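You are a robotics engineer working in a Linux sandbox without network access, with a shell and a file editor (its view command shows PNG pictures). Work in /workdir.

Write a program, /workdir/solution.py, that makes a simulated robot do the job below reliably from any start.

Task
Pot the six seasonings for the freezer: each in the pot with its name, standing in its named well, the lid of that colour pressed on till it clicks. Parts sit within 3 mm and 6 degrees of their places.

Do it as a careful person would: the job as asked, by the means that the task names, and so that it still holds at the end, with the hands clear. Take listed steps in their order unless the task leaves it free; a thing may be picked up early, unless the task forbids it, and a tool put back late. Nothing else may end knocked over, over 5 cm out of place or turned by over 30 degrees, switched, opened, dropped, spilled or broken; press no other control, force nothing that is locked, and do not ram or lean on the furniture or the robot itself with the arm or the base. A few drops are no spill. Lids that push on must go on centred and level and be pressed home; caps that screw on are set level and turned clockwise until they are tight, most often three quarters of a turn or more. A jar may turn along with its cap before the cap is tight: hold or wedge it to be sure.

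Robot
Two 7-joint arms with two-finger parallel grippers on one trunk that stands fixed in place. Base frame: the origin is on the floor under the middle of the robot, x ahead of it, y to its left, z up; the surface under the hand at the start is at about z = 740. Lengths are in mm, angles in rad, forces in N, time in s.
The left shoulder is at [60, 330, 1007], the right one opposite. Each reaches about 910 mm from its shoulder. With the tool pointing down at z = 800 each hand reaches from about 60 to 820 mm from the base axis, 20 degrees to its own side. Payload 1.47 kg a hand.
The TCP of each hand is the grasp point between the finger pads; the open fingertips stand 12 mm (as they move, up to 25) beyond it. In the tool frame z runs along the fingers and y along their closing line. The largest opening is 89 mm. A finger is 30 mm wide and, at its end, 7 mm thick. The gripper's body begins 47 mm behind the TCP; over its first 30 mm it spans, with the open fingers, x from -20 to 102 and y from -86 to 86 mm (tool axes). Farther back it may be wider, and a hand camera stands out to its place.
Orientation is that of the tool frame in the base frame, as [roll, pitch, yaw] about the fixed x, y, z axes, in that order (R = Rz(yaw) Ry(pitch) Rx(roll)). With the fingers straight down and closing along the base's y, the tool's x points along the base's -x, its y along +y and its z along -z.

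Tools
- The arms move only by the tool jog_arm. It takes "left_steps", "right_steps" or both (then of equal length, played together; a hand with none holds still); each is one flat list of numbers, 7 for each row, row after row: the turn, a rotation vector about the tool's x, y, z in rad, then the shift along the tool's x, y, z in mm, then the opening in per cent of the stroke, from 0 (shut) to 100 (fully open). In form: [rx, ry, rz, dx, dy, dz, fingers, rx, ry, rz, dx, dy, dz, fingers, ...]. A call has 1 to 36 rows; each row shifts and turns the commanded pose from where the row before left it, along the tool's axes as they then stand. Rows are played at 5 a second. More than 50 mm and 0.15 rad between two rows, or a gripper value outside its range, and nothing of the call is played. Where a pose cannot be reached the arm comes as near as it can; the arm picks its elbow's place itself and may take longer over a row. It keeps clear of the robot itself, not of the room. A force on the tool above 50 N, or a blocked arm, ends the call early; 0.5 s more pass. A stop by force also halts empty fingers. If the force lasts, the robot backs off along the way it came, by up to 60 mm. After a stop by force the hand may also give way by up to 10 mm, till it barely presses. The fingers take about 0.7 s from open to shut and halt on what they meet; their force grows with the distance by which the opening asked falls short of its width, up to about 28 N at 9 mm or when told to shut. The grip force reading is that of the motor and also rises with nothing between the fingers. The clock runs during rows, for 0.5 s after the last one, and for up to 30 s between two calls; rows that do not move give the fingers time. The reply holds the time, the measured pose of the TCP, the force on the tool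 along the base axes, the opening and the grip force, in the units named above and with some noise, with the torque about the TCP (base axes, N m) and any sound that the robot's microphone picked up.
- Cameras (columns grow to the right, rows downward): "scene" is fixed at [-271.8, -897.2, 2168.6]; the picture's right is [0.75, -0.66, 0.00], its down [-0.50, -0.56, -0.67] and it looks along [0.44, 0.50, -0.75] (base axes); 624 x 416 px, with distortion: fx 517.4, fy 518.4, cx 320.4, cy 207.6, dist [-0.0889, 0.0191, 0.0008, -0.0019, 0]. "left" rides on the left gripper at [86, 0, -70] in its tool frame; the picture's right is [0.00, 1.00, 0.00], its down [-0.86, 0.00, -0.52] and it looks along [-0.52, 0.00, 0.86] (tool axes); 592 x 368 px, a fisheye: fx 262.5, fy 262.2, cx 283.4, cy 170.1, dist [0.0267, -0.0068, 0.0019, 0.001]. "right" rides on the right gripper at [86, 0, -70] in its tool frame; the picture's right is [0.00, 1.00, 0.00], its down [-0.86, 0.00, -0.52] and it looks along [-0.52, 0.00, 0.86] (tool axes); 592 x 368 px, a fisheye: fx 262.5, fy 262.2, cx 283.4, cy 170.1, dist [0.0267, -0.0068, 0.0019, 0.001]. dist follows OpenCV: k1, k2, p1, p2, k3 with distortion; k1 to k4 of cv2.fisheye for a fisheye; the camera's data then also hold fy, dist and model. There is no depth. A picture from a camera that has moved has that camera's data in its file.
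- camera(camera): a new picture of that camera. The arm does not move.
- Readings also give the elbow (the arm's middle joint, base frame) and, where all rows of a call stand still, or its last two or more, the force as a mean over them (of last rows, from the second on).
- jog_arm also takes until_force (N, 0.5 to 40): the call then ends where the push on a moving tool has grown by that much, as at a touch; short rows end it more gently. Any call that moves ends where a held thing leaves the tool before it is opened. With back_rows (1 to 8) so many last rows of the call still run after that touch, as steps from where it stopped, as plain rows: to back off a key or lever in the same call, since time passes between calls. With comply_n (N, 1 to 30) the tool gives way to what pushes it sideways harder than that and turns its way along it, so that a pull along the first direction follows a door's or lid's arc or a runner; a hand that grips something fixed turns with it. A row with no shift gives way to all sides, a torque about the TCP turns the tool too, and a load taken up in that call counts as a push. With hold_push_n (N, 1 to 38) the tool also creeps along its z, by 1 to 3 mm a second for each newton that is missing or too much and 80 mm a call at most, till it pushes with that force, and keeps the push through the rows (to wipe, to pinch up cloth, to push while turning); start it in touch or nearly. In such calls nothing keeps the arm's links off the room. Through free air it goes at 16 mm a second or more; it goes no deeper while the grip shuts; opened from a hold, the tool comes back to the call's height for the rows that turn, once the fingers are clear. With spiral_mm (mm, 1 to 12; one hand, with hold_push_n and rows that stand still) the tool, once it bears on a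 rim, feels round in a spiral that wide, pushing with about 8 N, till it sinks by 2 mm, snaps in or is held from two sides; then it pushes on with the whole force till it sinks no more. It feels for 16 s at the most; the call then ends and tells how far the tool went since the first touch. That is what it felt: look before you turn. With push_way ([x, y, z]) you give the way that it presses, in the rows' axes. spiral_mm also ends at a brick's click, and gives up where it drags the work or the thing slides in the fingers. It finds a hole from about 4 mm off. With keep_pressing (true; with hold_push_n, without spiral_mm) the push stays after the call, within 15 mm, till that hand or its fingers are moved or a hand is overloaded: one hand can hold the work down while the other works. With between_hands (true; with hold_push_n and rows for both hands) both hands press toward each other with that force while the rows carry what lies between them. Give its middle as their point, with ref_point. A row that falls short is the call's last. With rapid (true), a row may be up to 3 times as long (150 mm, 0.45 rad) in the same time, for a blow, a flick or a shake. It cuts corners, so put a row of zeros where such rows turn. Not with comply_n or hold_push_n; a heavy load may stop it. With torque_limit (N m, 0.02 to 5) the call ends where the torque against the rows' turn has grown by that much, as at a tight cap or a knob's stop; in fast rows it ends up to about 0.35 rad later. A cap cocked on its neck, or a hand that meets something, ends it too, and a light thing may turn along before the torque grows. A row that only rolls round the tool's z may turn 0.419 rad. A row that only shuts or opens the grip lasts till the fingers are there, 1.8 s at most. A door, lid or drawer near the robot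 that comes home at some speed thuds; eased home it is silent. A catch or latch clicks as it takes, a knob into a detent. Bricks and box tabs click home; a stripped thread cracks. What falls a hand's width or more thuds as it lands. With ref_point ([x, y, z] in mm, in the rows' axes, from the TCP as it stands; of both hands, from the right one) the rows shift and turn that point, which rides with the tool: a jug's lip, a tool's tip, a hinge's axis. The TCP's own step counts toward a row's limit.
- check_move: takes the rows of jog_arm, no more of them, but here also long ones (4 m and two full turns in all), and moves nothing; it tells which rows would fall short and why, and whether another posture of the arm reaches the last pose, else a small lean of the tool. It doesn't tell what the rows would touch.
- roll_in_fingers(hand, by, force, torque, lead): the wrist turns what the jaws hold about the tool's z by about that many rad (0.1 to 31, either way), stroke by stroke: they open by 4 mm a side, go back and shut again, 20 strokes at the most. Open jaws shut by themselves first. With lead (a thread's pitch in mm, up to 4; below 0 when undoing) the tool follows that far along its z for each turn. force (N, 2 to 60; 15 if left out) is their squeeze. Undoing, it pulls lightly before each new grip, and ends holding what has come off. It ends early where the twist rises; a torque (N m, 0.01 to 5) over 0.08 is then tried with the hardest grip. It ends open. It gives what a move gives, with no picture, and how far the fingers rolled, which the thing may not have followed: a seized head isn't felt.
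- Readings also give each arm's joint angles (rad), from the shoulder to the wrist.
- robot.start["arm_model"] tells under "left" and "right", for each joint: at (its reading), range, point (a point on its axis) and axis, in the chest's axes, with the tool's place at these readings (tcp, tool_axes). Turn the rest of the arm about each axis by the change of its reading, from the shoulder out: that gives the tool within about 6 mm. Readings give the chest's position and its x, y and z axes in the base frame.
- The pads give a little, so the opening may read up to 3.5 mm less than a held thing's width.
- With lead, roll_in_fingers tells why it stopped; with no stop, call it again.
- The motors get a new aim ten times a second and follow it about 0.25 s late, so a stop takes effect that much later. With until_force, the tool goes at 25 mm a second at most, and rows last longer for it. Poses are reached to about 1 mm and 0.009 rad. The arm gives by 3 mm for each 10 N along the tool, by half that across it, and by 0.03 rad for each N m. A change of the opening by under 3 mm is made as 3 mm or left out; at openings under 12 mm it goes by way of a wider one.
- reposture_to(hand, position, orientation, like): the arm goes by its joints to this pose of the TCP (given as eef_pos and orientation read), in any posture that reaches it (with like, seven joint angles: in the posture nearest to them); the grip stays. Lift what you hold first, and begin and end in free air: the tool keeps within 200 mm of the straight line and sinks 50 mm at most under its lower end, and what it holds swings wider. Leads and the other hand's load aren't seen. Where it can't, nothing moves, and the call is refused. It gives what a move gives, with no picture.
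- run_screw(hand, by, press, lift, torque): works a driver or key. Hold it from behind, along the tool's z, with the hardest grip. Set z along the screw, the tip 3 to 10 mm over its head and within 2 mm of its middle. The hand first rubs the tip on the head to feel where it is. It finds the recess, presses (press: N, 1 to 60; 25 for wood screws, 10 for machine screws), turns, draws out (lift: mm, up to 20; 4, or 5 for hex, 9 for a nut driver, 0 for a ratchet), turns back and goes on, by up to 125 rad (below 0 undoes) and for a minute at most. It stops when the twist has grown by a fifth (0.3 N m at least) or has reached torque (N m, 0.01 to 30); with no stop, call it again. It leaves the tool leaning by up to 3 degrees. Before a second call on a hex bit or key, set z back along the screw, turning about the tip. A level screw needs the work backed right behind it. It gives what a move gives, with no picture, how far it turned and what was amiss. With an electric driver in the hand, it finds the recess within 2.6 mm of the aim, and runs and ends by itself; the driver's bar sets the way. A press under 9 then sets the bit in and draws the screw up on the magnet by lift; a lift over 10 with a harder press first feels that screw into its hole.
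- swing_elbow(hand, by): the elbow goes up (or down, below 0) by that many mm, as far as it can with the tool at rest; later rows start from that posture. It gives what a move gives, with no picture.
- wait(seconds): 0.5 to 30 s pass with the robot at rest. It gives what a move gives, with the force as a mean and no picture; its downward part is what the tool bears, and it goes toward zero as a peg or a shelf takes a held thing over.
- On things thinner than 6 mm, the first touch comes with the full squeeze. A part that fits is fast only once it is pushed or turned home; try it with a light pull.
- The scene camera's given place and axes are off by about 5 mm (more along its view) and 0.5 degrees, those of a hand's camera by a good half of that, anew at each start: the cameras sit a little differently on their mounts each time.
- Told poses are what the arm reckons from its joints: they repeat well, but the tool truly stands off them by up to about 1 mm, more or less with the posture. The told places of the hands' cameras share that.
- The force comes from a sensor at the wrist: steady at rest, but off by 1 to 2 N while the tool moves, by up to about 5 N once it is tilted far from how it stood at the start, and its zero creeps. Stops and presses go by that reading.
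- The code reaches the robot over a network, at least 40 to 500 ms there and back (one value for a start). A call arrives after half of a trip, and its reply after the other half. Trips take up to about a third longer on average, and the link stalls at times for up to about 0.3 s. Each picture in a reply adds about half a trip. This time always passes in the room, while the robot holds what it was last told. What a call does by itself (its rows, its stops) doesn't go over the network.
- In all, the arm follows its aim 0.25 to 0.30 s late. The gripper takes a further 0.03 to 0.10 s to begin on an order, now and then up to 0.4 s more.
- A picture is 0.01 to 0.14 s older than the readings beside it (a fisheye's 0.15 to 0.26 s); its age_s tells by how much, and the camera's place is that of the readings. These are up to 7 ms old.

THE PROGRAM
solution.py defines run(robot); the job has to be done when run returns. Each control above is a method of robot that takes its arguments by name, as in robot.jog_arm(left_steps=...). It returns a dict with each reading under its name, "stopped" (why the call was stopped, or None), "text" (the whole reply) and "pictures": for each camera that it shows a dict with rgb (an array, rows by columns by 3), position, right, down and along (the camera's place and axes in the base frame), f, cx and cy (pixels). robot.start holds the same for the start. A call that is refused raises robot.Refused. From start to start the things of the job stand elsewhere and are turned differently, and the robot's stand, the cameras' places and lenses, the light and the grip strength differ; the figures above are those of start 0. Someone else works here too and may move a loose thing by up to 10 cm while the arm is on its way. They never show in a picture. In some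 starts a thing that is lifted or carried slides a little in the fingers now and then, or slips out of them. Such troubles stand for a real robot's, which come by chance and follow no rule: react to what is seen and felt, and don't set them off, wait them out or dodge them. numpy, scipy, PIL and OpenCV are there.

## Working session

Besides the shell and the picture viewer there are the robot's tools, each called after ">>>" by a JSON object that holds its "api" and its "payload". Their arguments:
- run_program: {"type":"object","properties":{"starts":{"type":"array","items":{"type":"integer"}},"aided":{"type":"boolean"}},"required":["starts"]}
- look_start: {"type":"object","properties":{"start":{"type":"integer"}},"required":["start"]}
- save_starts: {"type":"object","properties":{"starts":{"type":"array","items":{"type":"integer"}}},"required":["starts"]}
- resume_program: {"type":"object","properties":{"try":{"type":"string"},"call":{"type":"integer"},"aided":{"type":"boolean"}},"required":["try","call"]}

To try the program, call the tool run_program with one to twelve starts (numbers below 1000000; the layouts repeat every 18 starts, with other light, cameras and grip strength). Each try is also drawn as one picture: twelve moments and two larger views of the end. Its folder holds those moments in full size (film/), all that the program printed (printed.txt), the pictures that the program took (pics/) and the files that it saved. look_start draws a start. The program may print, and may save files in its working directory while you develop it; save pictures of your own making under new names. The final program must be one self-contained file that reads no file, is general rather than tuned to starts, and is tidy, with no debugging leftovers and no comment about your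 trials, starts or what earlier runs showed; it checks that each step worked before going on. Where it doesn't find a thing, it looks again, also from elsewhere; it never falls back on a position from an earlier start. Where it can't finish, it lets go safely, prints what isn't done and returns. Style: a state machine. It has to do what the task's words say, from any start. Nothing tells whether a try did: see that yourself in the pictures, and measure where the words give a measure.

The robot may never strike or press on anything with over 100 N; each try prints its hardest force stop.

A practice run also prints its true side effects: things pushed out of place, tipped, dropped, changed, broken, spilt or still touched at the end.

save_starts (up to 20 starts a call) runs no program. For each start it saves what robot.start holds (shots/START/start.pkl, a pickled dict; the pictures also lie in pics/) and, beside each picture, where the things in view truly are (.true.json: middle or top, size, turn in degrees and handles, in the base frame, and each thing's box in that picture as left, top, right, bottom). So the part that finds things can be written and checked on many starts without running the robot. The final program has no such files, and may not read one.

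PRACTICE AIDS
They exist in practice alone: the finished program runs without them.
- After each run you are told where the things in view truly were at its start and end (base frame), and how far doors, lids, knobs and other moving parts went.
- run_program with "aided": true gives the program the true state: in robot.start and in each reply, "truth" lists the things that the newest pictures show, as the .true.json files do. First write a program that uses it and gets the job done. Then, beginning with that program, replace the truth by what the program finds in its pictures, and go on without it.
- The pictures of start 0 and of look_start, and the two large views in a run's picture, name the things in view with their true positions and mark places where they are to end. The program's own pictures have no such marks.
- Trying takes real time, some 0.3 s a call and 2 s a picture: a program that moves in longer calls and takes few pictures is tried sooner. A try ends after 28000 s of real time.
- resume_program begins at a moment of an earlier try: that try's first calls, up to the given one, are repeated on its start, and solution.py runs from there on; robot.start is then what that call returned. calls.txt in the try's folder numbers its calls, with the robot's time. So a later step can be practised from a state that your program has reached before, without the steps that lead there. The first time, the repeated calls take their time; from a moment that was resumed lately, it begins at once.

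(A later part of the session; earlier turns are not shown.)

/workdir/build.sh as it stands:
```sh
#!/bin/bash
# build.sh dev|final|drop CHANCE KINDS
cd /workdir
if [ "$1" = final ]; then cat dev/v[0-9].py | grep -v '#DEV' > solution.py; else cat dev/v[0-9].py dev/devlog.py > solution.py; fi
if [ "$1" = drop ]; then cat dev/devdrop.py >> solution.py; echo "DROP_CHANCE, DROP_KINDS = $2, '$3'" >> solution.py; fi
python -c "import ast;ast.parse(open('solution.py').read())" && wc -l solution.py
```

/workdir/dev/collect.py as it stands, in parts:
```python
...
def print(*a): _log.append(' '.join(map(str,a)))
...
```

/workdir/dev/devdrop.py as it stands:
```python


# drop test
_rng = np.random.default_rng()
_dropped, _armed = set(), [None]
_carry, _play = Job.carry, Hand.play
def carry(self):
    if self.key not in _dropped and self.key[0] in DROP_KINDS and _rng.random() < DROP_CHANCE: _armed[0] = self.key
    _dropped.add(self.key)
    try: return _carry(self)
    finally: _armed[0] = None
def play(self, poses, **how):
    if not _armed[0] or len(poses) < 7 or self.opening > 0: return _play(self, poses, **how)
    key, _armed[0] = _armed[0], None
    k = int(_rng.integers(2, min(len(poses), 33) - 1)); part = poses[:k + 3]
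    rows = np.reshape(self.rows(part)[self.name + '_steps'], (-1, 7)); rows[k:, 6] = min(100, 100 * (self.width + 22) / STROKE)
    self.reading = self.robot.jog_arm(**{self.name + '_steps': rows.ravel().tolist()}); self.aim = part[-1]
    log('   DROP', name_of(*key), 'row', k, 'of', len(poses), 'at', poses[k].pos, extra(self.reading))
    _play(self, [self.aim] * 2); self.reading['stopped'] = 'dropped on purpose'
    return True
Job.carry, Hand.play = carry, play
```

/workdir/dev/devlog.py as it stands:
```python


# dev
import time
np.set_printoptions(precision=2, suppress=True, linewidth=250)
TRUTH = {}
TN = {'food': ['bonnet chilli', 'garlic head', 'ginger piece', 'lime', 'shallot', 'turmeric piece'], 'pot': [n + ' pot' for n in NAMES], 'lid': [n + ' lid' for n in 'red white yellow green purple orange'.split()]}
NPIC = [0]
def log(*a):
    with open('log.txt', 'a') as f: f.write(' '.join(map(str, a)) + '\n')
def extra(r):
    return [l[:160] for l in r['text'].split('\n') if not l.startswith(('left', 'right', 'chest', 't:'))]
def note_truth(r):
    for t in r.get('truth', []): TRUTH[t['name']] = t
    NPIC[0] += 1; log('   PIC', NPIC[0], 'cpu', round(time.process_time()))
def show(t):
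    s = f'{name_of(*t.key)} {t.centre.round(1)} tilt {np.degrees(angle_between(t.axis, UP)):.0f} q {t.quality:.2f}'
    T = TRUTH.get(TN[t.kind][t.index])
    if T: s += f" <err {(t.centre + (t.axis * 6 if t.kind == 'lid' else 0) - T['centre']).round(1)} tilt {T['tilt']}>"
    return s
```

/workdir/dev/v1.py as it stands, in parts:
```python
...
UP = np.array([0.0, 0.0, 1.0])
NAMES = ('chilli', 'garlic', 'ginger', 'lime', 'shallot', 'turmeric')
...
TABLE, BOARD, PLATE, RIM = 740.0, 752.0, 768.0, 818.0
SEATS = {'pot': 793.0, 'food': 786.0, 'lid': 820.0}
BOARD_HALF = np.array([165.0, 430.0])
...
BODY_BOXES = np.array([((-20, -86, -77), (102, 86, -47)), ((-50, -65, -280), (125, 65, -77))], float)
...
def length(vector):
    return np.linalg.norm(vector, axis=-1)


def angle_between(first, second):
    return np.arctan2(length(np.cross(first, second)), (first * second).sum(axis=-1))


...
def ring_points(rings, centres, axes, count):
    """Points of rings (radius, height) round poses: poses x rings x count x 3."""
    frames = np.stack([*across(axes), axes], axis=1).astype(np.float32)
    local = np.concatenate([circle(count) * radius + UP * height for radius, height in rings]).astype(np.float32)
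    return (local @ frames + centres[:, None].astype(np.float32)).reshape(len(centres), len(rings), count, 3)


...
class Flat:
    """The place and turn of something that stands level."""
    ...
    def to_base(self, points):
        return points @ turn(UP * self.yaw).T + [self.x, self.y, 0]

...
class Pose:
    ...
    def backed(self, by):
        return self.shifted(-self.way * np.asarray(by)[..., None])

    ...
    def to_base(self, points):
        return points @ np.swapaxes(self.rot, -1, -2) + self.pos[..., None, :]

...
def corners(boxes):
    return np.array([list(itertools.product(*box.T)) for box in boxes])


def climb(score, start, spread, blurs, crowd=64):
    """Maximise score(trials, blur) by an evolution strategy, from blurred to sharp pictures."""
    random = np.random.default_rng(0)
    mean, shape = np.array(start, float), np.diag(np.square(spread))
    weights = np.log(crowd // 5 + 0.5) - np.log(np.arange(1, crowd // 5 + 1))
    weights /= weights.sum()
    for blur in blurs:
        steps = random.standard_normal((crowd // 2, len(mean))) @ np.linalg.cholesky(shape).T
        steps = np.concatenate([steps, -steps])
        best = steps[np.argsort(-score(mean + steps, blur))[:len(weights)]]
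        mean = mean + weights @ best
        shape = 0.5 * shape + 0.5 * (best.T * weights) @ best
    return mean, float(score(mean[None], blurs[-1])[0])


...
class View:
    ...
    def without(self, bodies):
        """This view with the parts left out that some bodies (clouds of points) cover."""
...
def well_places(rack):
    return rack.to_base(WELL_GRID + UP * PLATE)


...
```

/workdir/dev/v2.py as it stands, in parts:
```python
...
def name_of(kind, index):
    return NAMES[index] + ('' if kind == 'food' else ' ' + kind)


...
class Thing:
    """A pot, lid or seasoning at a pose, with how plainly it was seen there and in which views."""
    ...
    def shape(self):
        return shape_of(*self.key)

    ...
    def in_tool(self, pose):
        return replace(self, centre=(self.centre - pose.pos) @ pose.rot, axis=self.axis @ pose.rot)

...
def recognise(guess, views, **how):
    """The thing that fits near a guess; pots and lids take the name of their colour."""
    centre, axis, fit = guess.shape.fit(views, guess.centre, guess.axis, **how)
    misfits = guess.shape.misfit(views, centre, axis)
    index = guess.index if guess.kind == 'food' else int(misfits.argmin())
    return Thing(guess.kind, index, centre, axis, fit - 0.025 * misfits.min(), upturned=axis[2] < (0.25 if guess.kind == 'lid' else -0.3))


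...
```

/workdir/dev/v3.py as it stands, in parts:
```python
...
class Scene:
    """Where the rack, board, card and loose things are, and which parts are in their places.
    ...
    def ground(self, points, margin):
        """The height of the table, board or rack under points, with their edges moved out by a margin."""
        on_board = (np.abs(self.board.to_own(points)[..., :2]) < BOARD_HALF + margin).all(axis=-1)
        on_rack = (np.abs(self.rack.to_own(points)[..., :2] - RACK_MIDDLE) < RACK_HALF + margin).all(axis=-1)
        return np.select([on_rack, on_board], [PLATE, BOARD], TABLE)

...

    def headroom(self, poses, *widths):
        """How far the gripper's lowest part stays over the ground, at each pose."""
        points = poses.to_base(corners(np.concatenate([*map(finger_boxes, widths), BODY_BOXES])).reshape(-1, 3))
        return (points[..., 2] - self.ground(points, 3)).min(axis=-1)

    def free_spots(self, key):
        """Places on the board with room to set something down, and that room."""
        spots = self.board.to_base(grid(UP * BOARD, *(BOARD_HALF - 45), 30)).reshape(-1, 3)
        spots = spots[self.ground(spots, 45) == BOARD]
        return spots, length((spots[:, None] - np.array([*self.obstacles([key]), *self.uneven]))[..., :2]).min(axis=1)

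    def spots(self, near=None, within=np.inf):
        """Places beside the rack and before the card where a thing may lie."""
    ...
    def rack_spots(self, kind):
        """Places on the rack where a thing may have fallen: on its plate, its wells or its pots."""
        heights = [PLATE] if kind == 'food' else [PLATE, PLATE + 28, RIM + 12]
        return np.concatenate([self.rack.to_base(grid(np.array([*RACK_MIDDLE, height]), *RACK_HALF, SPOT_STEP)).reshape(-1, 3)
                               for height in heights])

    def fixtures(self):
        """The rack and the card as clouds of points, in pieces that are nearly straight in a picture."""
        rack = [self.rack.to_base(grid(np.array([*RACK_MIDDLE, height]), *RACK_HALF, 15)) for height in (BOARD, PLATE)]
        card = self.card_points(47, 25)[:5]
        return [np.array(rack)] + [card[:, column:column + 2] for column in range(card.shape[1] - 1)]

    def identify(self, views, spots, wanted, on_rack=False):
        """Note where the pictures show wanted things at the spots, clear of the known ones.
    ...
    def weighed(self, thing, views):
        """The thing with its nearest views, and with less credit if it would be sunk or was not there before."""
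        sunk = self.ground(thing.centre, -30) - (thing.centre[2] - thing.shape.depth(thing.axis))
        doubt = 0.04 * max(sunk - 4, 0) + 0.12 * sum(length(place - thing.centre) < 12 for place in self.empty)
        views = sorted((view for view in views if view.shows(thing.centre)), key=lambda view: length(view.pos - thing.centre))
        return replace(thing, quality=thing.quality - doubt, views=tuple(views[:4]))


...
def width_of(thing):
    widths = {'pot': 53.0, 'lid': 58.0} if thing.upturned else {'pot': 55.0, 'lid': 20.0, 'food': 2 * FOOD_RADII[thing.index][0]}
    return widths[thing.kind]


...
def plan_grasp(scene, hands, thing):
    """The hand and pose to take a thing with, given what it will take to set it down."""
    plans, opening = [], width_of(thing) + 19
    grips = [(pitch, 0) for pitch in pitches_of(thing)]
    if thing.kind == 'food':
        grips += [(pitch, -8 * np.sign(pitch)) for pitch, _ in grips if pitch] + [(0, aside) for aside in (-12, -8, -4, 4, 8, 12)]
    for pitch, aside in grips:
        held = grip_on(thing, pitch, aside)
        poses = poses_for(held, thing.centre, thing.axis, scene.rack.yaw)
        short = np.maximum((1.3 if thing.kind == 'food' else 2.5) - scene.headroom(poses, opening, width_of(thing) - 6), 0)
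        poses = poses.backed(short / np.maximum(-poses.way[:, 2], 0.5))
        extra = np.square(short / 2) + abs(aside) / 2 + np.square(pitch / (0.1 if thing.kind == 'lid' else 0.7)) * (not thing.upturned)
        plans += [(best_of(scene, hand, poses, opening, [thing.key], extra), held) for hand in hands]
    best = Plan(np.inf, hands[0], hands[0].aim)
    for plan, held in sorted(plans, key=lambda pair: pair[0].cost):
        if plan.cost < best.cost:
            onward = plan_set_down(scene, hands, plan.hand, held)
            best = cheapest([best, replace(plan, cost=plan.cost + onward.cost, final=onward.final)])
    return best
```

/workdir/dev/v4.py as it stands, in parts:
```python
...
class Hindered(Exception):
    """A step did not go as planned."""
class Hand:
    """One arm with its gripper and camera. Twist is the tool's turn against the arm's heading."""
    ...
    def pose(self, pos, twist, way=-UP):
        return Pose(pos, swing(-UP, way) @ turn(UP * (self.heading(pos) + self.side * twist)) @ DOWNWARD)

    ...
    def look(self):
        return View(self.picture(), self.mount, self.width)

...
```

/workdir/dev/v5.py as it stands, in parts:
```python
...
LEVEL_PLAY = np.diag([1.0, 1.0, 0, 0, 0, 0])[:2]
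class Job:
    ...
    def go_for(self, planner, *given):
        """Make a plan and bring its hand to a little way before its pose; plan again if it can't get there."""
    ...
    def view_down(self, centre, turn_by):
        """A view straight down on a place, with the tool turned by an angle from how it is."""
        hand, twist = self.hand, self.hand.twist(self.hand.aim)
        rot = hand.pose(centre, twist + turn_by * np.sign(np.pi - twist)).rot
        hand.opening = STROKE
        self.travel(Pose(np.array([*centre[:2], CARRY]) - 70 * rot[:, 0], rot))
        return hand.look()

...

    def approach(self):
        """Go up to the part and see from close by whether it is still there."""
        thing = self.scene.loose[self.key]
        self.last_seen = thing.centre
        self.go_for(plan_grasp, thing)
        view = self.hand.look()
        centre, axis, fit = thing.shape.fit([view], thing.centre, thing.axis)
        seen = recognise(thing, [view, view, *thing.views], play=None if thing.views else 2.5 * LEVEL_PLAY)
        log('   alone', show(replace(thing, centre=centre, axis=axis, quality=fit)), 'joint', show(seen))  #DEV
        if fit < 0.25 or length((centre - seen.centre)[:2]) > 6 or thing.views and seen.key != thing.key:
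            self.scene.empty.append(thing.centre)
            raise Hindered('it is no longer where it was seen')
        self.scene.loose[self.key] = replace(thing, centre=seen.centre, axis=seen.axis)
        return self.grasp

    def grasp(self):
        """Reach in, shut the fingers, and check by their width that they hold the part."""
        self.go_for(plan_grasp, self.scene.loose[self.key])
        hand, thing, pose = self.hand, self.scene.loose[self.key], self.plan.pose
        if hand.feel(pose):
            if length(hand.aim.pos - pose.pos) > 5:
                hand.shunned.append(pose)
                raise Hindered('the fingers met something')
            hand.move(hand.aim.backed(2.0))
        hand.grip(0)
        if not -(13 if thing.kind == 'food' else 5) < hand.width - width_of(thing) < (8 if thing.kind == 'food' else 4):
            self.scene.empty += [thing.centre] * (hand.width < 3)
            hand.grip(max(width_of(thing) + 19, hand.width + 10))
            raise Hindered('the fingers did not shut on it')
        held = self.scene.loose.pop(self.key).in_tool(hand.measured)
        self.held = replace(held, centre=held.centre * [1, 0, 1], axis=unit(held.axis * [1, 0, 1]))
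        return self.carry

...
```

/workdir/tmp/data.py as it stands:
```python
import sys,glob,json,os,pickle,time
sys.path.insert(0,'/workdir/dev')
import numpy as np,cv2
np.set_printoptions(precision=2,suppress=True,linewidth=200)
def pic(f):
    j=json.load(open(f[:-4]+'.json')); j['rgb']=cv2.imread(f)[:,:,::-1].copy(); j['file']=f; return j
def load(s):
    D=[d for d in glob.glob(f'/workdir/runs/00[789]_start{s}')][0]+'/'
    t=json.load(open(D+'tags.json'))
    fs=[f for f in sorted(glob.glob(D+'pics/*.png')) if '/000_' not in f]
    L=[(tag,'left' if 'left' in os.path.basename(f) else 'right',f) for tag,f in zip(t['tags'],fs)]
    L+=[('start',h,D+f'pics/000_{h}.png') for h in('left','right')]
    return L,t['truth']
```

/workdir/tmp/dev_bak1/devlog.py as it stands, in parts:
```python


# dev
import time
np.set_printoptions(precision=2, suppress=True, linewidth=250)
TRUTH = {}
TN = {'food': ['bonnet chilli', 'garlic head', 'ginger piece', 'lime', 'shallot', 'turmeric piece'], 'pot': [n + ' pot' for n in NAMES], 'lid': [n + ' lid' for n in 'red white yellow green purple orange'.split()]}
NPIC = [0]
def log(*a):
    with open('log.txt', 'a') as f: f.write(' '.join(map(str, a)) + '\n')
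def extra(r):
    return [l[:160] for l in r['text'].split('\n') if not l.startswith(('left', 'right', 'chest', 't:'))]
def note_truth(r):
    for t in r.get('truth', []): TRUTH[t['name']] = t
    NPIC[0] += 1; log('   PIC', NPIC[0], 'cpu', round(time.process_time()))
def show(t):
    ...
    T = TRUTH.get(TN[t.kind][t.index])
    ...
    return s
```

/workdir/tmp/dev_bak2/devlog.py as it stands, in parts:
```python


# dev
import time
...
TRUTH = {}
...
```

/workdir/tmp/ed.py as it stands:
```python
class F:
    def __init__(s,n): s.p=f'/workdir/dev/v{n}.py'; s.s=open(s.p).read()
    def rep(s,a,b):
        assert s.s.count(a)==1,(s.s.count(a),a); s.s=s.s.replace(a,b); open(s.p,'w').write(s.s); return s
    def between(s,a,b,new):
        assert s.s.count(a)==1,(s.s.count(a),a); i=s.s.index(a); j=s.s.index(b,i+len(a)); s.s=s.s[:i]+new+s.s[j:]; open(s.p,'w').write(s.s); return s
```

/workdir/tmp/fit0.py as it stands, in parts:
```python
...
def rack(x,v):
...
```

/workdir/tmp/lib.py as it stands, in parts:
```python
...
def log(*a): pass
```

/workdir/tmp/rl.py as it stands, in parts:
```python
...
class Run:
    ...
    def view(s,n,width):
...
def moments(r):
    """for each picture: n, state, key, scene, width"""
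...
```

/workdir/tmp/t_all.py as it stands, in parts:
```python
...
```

View /workdir/tmp/a.png

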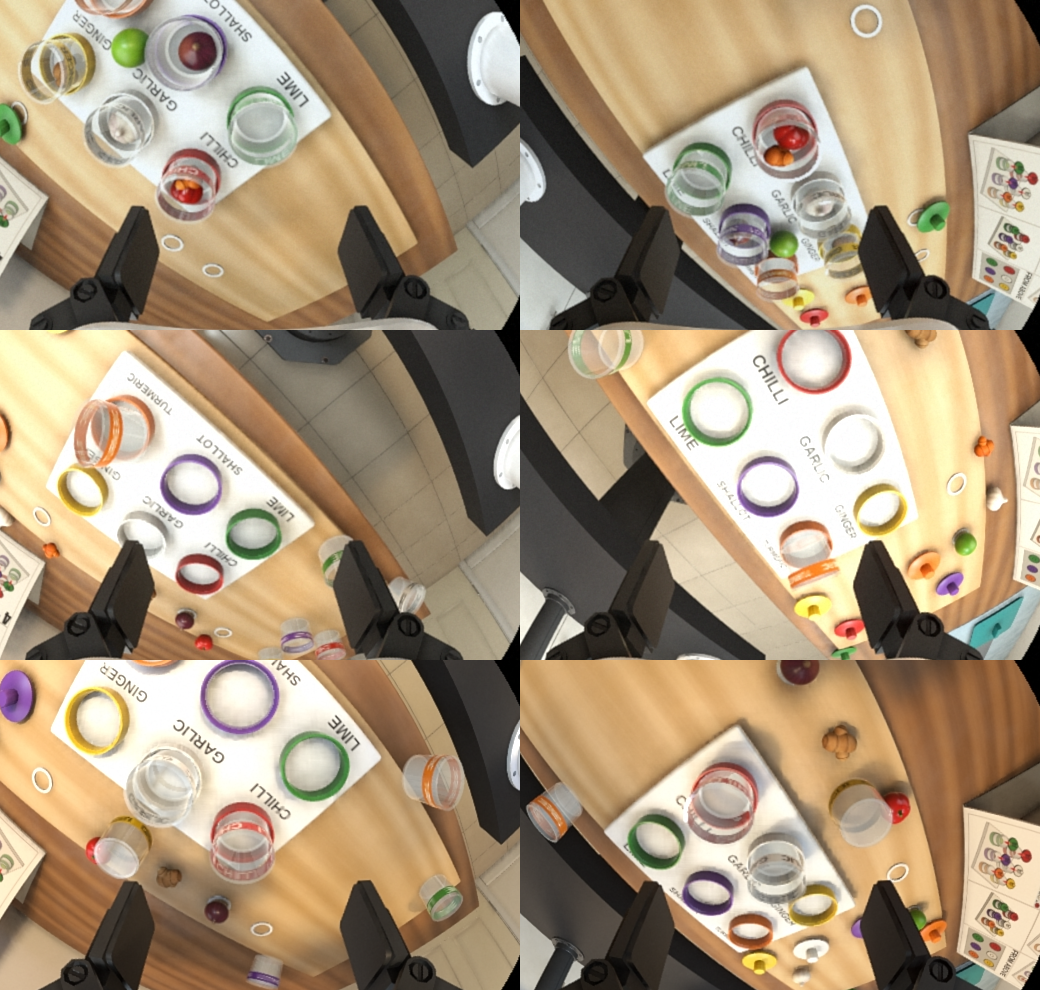

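```bash
cd /workdir && rm -rf tmp/dev_bak3 && cp -r dev tmp/dev_bak3 && cd tmp && cat > e1.py <<'E'
from ed import F
F(3).between('    def headroom(self, poses, *widths):','    def free_spots','''    def headroom(self, poses, width):
        """How far the gripper's lowest part stays over the ground, at each pose."""
        points = poses.to_base(gripper_corners(width))
        return (points[..., 2] - self.ground(points, 3)).min(axis=-1)

    def shortfall(self, poses, clearance, *widths):
        """How far before each pose the gripper must stop, as it comes along its own axis, to stay over the ground."""
        points, way = poses.to_base(gripper_corners(*widths)), poses.way[:, None]
        backs = np.maximum(LEVELS[:, None, None] + clearance - points[..., 2], 0) / np.maximum(-way[..., 2], 0.5)
        met = np.maximum(self.ground(points, 3), self.ground(points - backs[..., None] * way, 3)) >= LEVELS[:, None, None]
        return (backs * met).max(axis=(0, 2))

''').rep('''        short = np.maximum((1.3 if thing.kind == 'food' else 2.5) - scene.headroom(poses, opening, width_of(thing) - 6), 0)
        poses = poses.backed(short / np.maximum(-poses.way[:, 2], 0.5))
        extra = np.square(short / 2) +''','''        short = scene.shortfall(poses, 1.3 if thing.kind == 'food' else 2.5, opening, width_of(thing) - 6)
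        poses = poses.backed(short)
        extra = np.square(short * poses.way[:, 2] / 2) +''').rep("[PLATE, PLATE + 28, RIM + 12]","[PLATE, PLATE + 14, PLATE + 28, RIM + 12]").rep('''        """The thing with its nearest views, and with less credit if it would be sunk or was not there before."""
''','''        """The thing with its nearest views, and with less credit if it would be sunk, was not there before, or may be a well."""
''').rep('''for place in self.empty)
''','''for place in self.empty)
        doubt += 0.4 * (thing.kind == 'pot' and thing.upturned and length((well_places(self.rack) - thing.centre)[:, :2]).min() < 18)
''')
F(1).rep('''def climb(score''','''def gripper_corners(*widths):
    return corners(np.concatenate([*map(finger_boxes, widths), BODY_BOXES])).reshape(-1, 3)


def climb(score''').rep('''SEATS = {''','''LEVELS = np.array([TABLE, BOARD, PLATE])
SEATS = {''')
F(5).between('''    def approach(self):''','''    def grasp(self):''','''    def still_there(self, thing, view):
        """Whether a close view shows a thing where it was seen; if so, its pose is made more exact."""
        centre, axis, fit = thing.shape.fit([view], thing.centre, thing.axis)
        seen = recognise(thing, [view, view, *thing.views], play=None if thing.views else 2.5 * LEVEL_PLAY)
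        log('   alone', show(replace(thing, centre=centre, axis=axis, quality=fit)), 'joint', show(seen))  #DEV
        if fit < 0.25 or length((centre - seen.centre)[:2]) > 6 or thing.views and seen.key != thing.key:
            return False
        self.scene.loose[thing.key] = replace(thing, centre=seen.centre, axis=seen.axis)
        return True

    def approach(self):
        """Go up to the part and see from close by, and in doubt from straight above, whether it is still there."""
        thing = self.scene.loose[self.key]
        self.last_seen = thing.centre
        self.go_for(plan_grasp, thing)
        if self.still_there(thing, self.hand.look()) or self.still_there(thing, self.view_down(thing.centre, 0)):
            return self.grasp
        self.scene.empty.append(thing.centre)
        raise Hindered('it is no longer where it was seen')

''')
E
python e1.py && cat > q3.py <<'E'
from rl import *
np.set_printoptions(precision=2,suppress=True,linewidth=200)
import time
def show(t): return f'{name_of(*t.key)} {t.centre.round(1)} tilt {np.degrees(angle_between(t.axis, UP)):.0f} q {t.quality:.2f}'
for name,ns,key in (('019_start14',(20,21,22),('pot',5)),('019_start3',(30,31,32),('pot',2)),('019_start3',(69,70,71),('pot',5)),('019_start3',(73,74,75),('pot',5))):
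    r=Run(name)
    for n,st,k,sc,w in moments(r):
        if n==ns[-1]+1: break
    vs=[r.view(n,88.7) for n in ns]; t=time.time()
    sc.identify(vs,sc.rack_spots('pot'),[key],on_rack=True); print(name,[show(t) for t in sc.loose.values()],time.time()-t)
    if not sc.loose: sc.identify(vs,sc.spots(np.array([470,70,0.]),200),[key]); print('  board',[show(t) for t in sc.loose.values()])
E
python q3.py; cat t_plan.py | head -30
```

```text
019_start14 ['turmeric pot [440.1 -56.5 803.2] tilt 35 q 0.54'] 4.412430286407471
019_start3 [] 11.209926128387451
  board ['ginger pot [555.   42.2 777.6] tilt 178 q 0.54']
019_start3 ['turmeric pot [347.  -47.7 816.5] tilt 177 q 0.35'] 8.47380518913269
019_start3 [] 9.36059308052063
  board []
from lib import *
F={**pickle.load(open('found0.pkl','rb')),**pickle.load(open('found1.pkl','rb'))}
class R: start=pickle.load(open('/workdir/shots/0/start.pkl','rb'))
for s in range(int(sys.argv[1]),18,2):
    f=F[s]; sc=Scene(Flat(**f['rack']),Flat(**f['board']),f['card'] and Flat(**f['card'])); sc.loose={k:Thing(**v) for k,v in f['got'].items()}
    hands=[Hand(R,'left'),Hand(R,'right')]
    for h in hands: h.aim=h.rest
    line=f'{s}:'; t0=time.time()
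    for kind in KINDS:
        while True:
            due=[k for k in sc.loose if k[0]==kind]
            if not due: break
            P={k:plan_grasp(sc,hands,sc.loose[k]) for k in due}; k=min(P,key=lambda k:P[k].cost); p=P[k]; th=sc.loose.pop(k)
            held=th.in_tool(p.pose); gap=sc.gaps(stacked([p.pose]),width_of(th)+19)[0]; p.hand.aim=p.pose
            if kind=='food': held=replace(held)
            q=plan_set_down(sc,hands,p.hand,held); p.hand.aim=q.pose
            lean=lambda p:round(np.degrees(angle_between(p.pose.way,-UP)))
            if p.cost>3.5 or not q.final or gap<6: line+=f'\n    {name_of(*k)} {th.centre.round()} tilt {np.degrees(angle_between(th.axis,UP)):.0f} {p.hand.name} cost {p.cost:.1f} gap {gap:.0f} lean {lean(p)} pitch {np.degrees(angle_between(held.axis,-UP)):.0f} hold {held.centre.round()} -> {"" if q.final else "RELAY "+str(q.pose.pos.round())} {q.cost:.1f} lean {lean(q)}'
            sc.placed.add(k)
        line+=''
    print(f'{time.time()-t0:.0f}s',line,flush=True)
```

```bash
cd /workdir/tmp && cat t_onrack.py | head -20 && cat > e2.py <<'E'
from ed import F
F(3).rep('''        doubt += 0.4 * (thing.kind == 'pot' and thing.upturned and length((well_places(self.rack) - thing.centre)[:, :2]).min() < 18)
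''','').rep('''if it would be sunk, was not there before, or may be a well."""''','''if it would be sunk or was not there before."""''').rep('''    def identify(self''','''    def well_walls(self):
        """The walls of the wells as clouds of points, in short pieces."""
        walls = ring_points(list(itertools.product((26, 32), (0, 17))), well_places(self.rack), np.tile(UP, (len(NAMES), 1)), 12)
        return [wall[:, [piece - 1, piece]] for wall in walls for piece in range(12)]

    def identify(self''').rep('''                covered = [view.without(opaque if on_rack else self.fixtures() + opaque) for view in views]
''','''                opaque += self.well_walls() * (kind == 'pot') if on_rack else self.fixtures()
                covered = [view.without(opaque) for view in views]
''')
E
python e2.py; python q3.py; cat > q4.py <<'E'
from lib import *
np.set_printoptions(precision=2,suppress=True,linewidth=200)
class R: start=pickle.load(open('/workdir/shots/0/start.pkl','rb'))
sc=Scene(Flat(463.24,-49.22,3.2636),Flat(548.48,-36.18,-0.01745),Flat(799.85,-378.2,0.0873))
hands=[Hand(R,'left'),Hand(R,'right')]
for h in hands: h.aim=h.rest
for x in (716,718,720,722,726):
    th=Thing('food',5,np.array([x,-286,751.]),UP); sc.loose={th.key:th}
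    p=plan_grasp(sc,hands,th); print(x,round(p.cost,1),p.pose.pos,p.pose.way,p.pose.rot[:,1],th.in_tool(p.pose).centre)
E
python q4.py
```

```text
from rl import *
r=Run('016_start12')
M={n:(st,key,copy.deepcopy(sc),w) for n,st,key,sc,w in moments(r)}
st,key,sc,w=M[53]
for ns in ((53,54,55),range(56,72)):
    vs=[r.view(n,88.7) for n in ns]
    for k in [('food',5)]+[('lid',i) for i in range(6)]:
        sc.loose={}; t0=time.time(); sc.identify(vs,sc.rack_spots(k[0]),[k],on_rack=True)
        print(k,[(t.centre,round(t.quality,2)) for t in sc.loose.values()],round(time.time()-t0,1))
    for i in range(5):
        sc.loose={}; sc.placed.remove(('food',i)); sc.identify(vs,sc.rack_spots('food'),[('food',i)],on_rack=True); sc.placed.add(('food',i))
        print('food',i,[(t.centre,round(t.quality,2)) for t in sc.loose.values()])
sc.loose={}; sc.identify(vs,sc.rack_spots('food'),[key],on_rack=True); th=sc.loose[key]
class R: start=pickle.load(open('/workdir/shots/0/start.pkl','rb'))
hands=[Hand(R,'left'),Hand(R,'right')]
for h in hands: h.aim=h.rest
t0=time.time(); p=plan_grasp(sc,hands,th); print(time.time()-t0,p.cost,p.hand.name,p.pose,th.in_tool(p.pose).centre,sc.gaps(stacked([p.pose]),47,[key]),sc.rack.to_own(th.centre))
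019_start14 ['turmeric pot [440.1 -56.6 803.2] tilt 35 q 0.54'] 2.4614522457122803
019_start3 [] 9.478119850158691
  board ['ginger pot [555.   42.2 777.6] tilt 178 q 0.54']
019_start3 [] 6.137268304824829
  board []
019_start3 [] 7.401229619979858
  board []
716 47.1 [ 716.   -286.    778.14] [ 0.  0. -1.] [0.8 0.6 0. ] [ 0.    0.   27.14]
718 47.3 [ 718.   -286.    778.14] [ 0.  0. -1.] [0.8 0.6 0. ] [ 0.    0.   27.14]
720 47.4 [ 720.   -286.    778.14] [ 0.  0. -1.] [0.8 0.6 0. ] [ 0.    0.   27.14]
722 42.6 [ 733.05 -290.69  776.06] [ 0.  0. -1.] [0.39 0.92 0.  ] [12.   -0.   25.06]
726 6.9 [ 730.38 -285.46  768.71] [ 0.21  0.03 -0.98] [ 0.12 -0.99 -0.  ] [-8.   -0.   16.41]
```

```bash
cd /workdir/tmp && grep -m1 "turmeric \[" ../runs/019_start2/log.txt; cat > e3.py <<'E'
from ed import F
F(3).rep('''        grips += [(pitch, -8 * np.sign(pitch)) for pitch, _ in grips if pitch] + [(0, aside) for aside in (-12, -8, -4, 4, 8, 12)]
''','''        grips += [(pitch, aside * np.sign(pitch)) for pitch, _ in grips if pitch for aside in (-7, -11)]
        grips += [(0, aside) for aside in (-12, -8, -4, 4, 8, 12)]
    under = scene.rack if scene.ground(thing.centre, 25) == PLATE else scene.board
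''').rep("thing.axis, scene.rack.yaw)","thing.axis, under.yaw)")
E
python e3.py; python q4.py
```

```text
    turmeric [ 718.3 -286.3  752.7] tilt 0 q 0.43 <err [-1.7 -2.3  1.7] tilt 33>
716 47.1 [ 716.   -286.    778.14] [ 0.  0. -1.] [0.72 0.69 0.  ] [ 0.    0.   27.14]
718 7.7 [ 725.48 -286.13  768.71] [ 0.21 -0.   -0.98] [-0.02 -1.   -0.  ] [-11.    -0.    15.77]
720 7.8 [ 727.48 -286.13  768.71] [ 0.21 -0.   -0.98] [-0.02 -1.   -0.  ] [-11.    -0.    15.77]
722 6.8 [ 725.39 -286.06  768.71] [ 0.21 -0.   -0.98] [-0.02 -1.   -0.  ] [-7.    0.   16.62]
726 7.7 [ 729.39 -286.06  768.71] [ 0.21 -0.   -0.98] [-0.02 -1.   -0.  ] [-7.    0.   16.62]
```

```bash
cd /workdir/tmp && cat both.sh; time bash both.sh t_all.py 2>&1 | cut -c1-200 | tail -40
```

```text
export OMP_NUM_THREADS=1 OPENBLAS_NUM_THREADS=1; python $1 0 > o0.txt 2>&1 & python $1 1 > o1.txt 2>&1; wait; cat o0.txt o1.txt
0 22s 0.55 0.49 0.55 0.64 0.67 0.60 | 0.94 0.96 0.79 0.88(!5) 0.72 0.85 | 0.68 0.55 0.57 0.66 0.57(!6) 0.67 |
2 24s 0.58 0.50 0.58 0.68 0.69 0.59 | 0.95 1.08 0.83 1.03 0.78 1.01 | 0.68 0.66 0.59 0.67 0.61 0.40 |
4 17s 0.60 0.59 0.54 0.69 0.54 0.60 | 0.90 0.95 1.02 0.90 0.81 0.95 | 0.69 0.69 0.50 0.68 0.62 0.69 |
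6 30s 0.58 0.51 0.59 0.46 0.63 0.53 | 0.73 1.01 0.95 0.89 0.92 0.88 | 0.68 0.65 0.52 0.66 0.58(!5) 0.44 |
8 29s 0.61 0.48 0.51 0.66 0.55 0.54 | 0.92 0.85 0.87 0.88 0.66 0.86 | 0.68 0.67 0.54 0.66 0.62 0.52 |
10 19s 0.58 0.54 0.55 0.61 0.61 0.55 | 0.65 0.70 0.72 0.87 0.73 0.88 | 0.67 0.58 0.59 0.67 0.63(!5) 0.65 |
12 19s 0.67 0.57 0.63 0.60 0.72 0.67 | 0.85 0.87 0.85 0.88 0.84 0.85 | 0.68 0.65 0.60 0.66 0.65 0.67 |
14 20s 0.58 0.51 0.58 0.64 0.69 0.62 | 0.97 0.93 0.94 0.88 1.00 0.90 | 0.69 0.55(!5) 0.58 0.66 0.58(!5) 0.68 |
16 27s 0.61 0.42 0.59 0.65 0.65 0.61 | 0.95 0.94 0.93 0.98 0.93 0.79 | 0.68 0.63 0.65 0.66 0.64 0.67 |
1 16s 0.60 0.57 0.52 0.65 0.57 0.63 | 0.90 0.86 0.83 0.72 0.70 0.86 | 0.69 0.62(!6) 0.45 0.67 0.66 0.66 |
3 15s 0.58 0.52 0.52 0.62 0.56 0.60 | 0.71 0.97 0.97 0.82 0.84 0.78 | 0.66 0.67 0.53 0.67 0.64 0.61 |
5 18s 0.60 0.53 0.57 0.63 0.58 0.54 | 1.03 1.07 0.99 1.02 1.06 0.96 | 0.69 0.66 0.60 0.68 0.66 0.42 |
7 27s 0.69 0.60 0.63 0.34 0.64 0.64 | 0.93 0.91 0.87 0.78 1.02 0.83 | 0.68 0.54 0.65 0.67 0.64 0.61 |
9 31s 0.60 0.37 0.55 0.63 0.66 0.59 | 0.96 1.00 0.86 0.94 0.88 0.87 | 0.68 0.64 0.59 0.68 0.66 0.68 |
11 37s 0.56 0.47 0.56 0.61 0.51 0.56 | 0.93 0.85 0.69 0.89 0.95 0.72 | 0.67 0.53 0.58 0.58 0.52(!5) 0.68 |
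13 36s 0.50 0.46 0.51 0.56 0.49 0.59 | 0.83 0.95 0.92 0.85 0.72 0.89 | 0.69 0.55 0.53 0.66 0.57(!5) 0.56 |
15 29s 0.64 0.58 0.62 0.57 0.44 0.66 | 0.98 0.86 0.88 1.02 0.90 0.92 | 0.69 0.58 0.58 0.68 0.63 0.68 |
17 25s 0.59 0.47 0.53 0.60 0.59 0.53 | 1.00 0.89 0.88 0.91 0.98 0.93 | 0.69 0.69 0.55 0.69 0.60(!5) 0.56 |
real	4m34.508s
user	8m36.512s
sys	0m2.114s
```

```bash
cd /workdir && ./build.sh dev
```

```text
1492 solution.py
```

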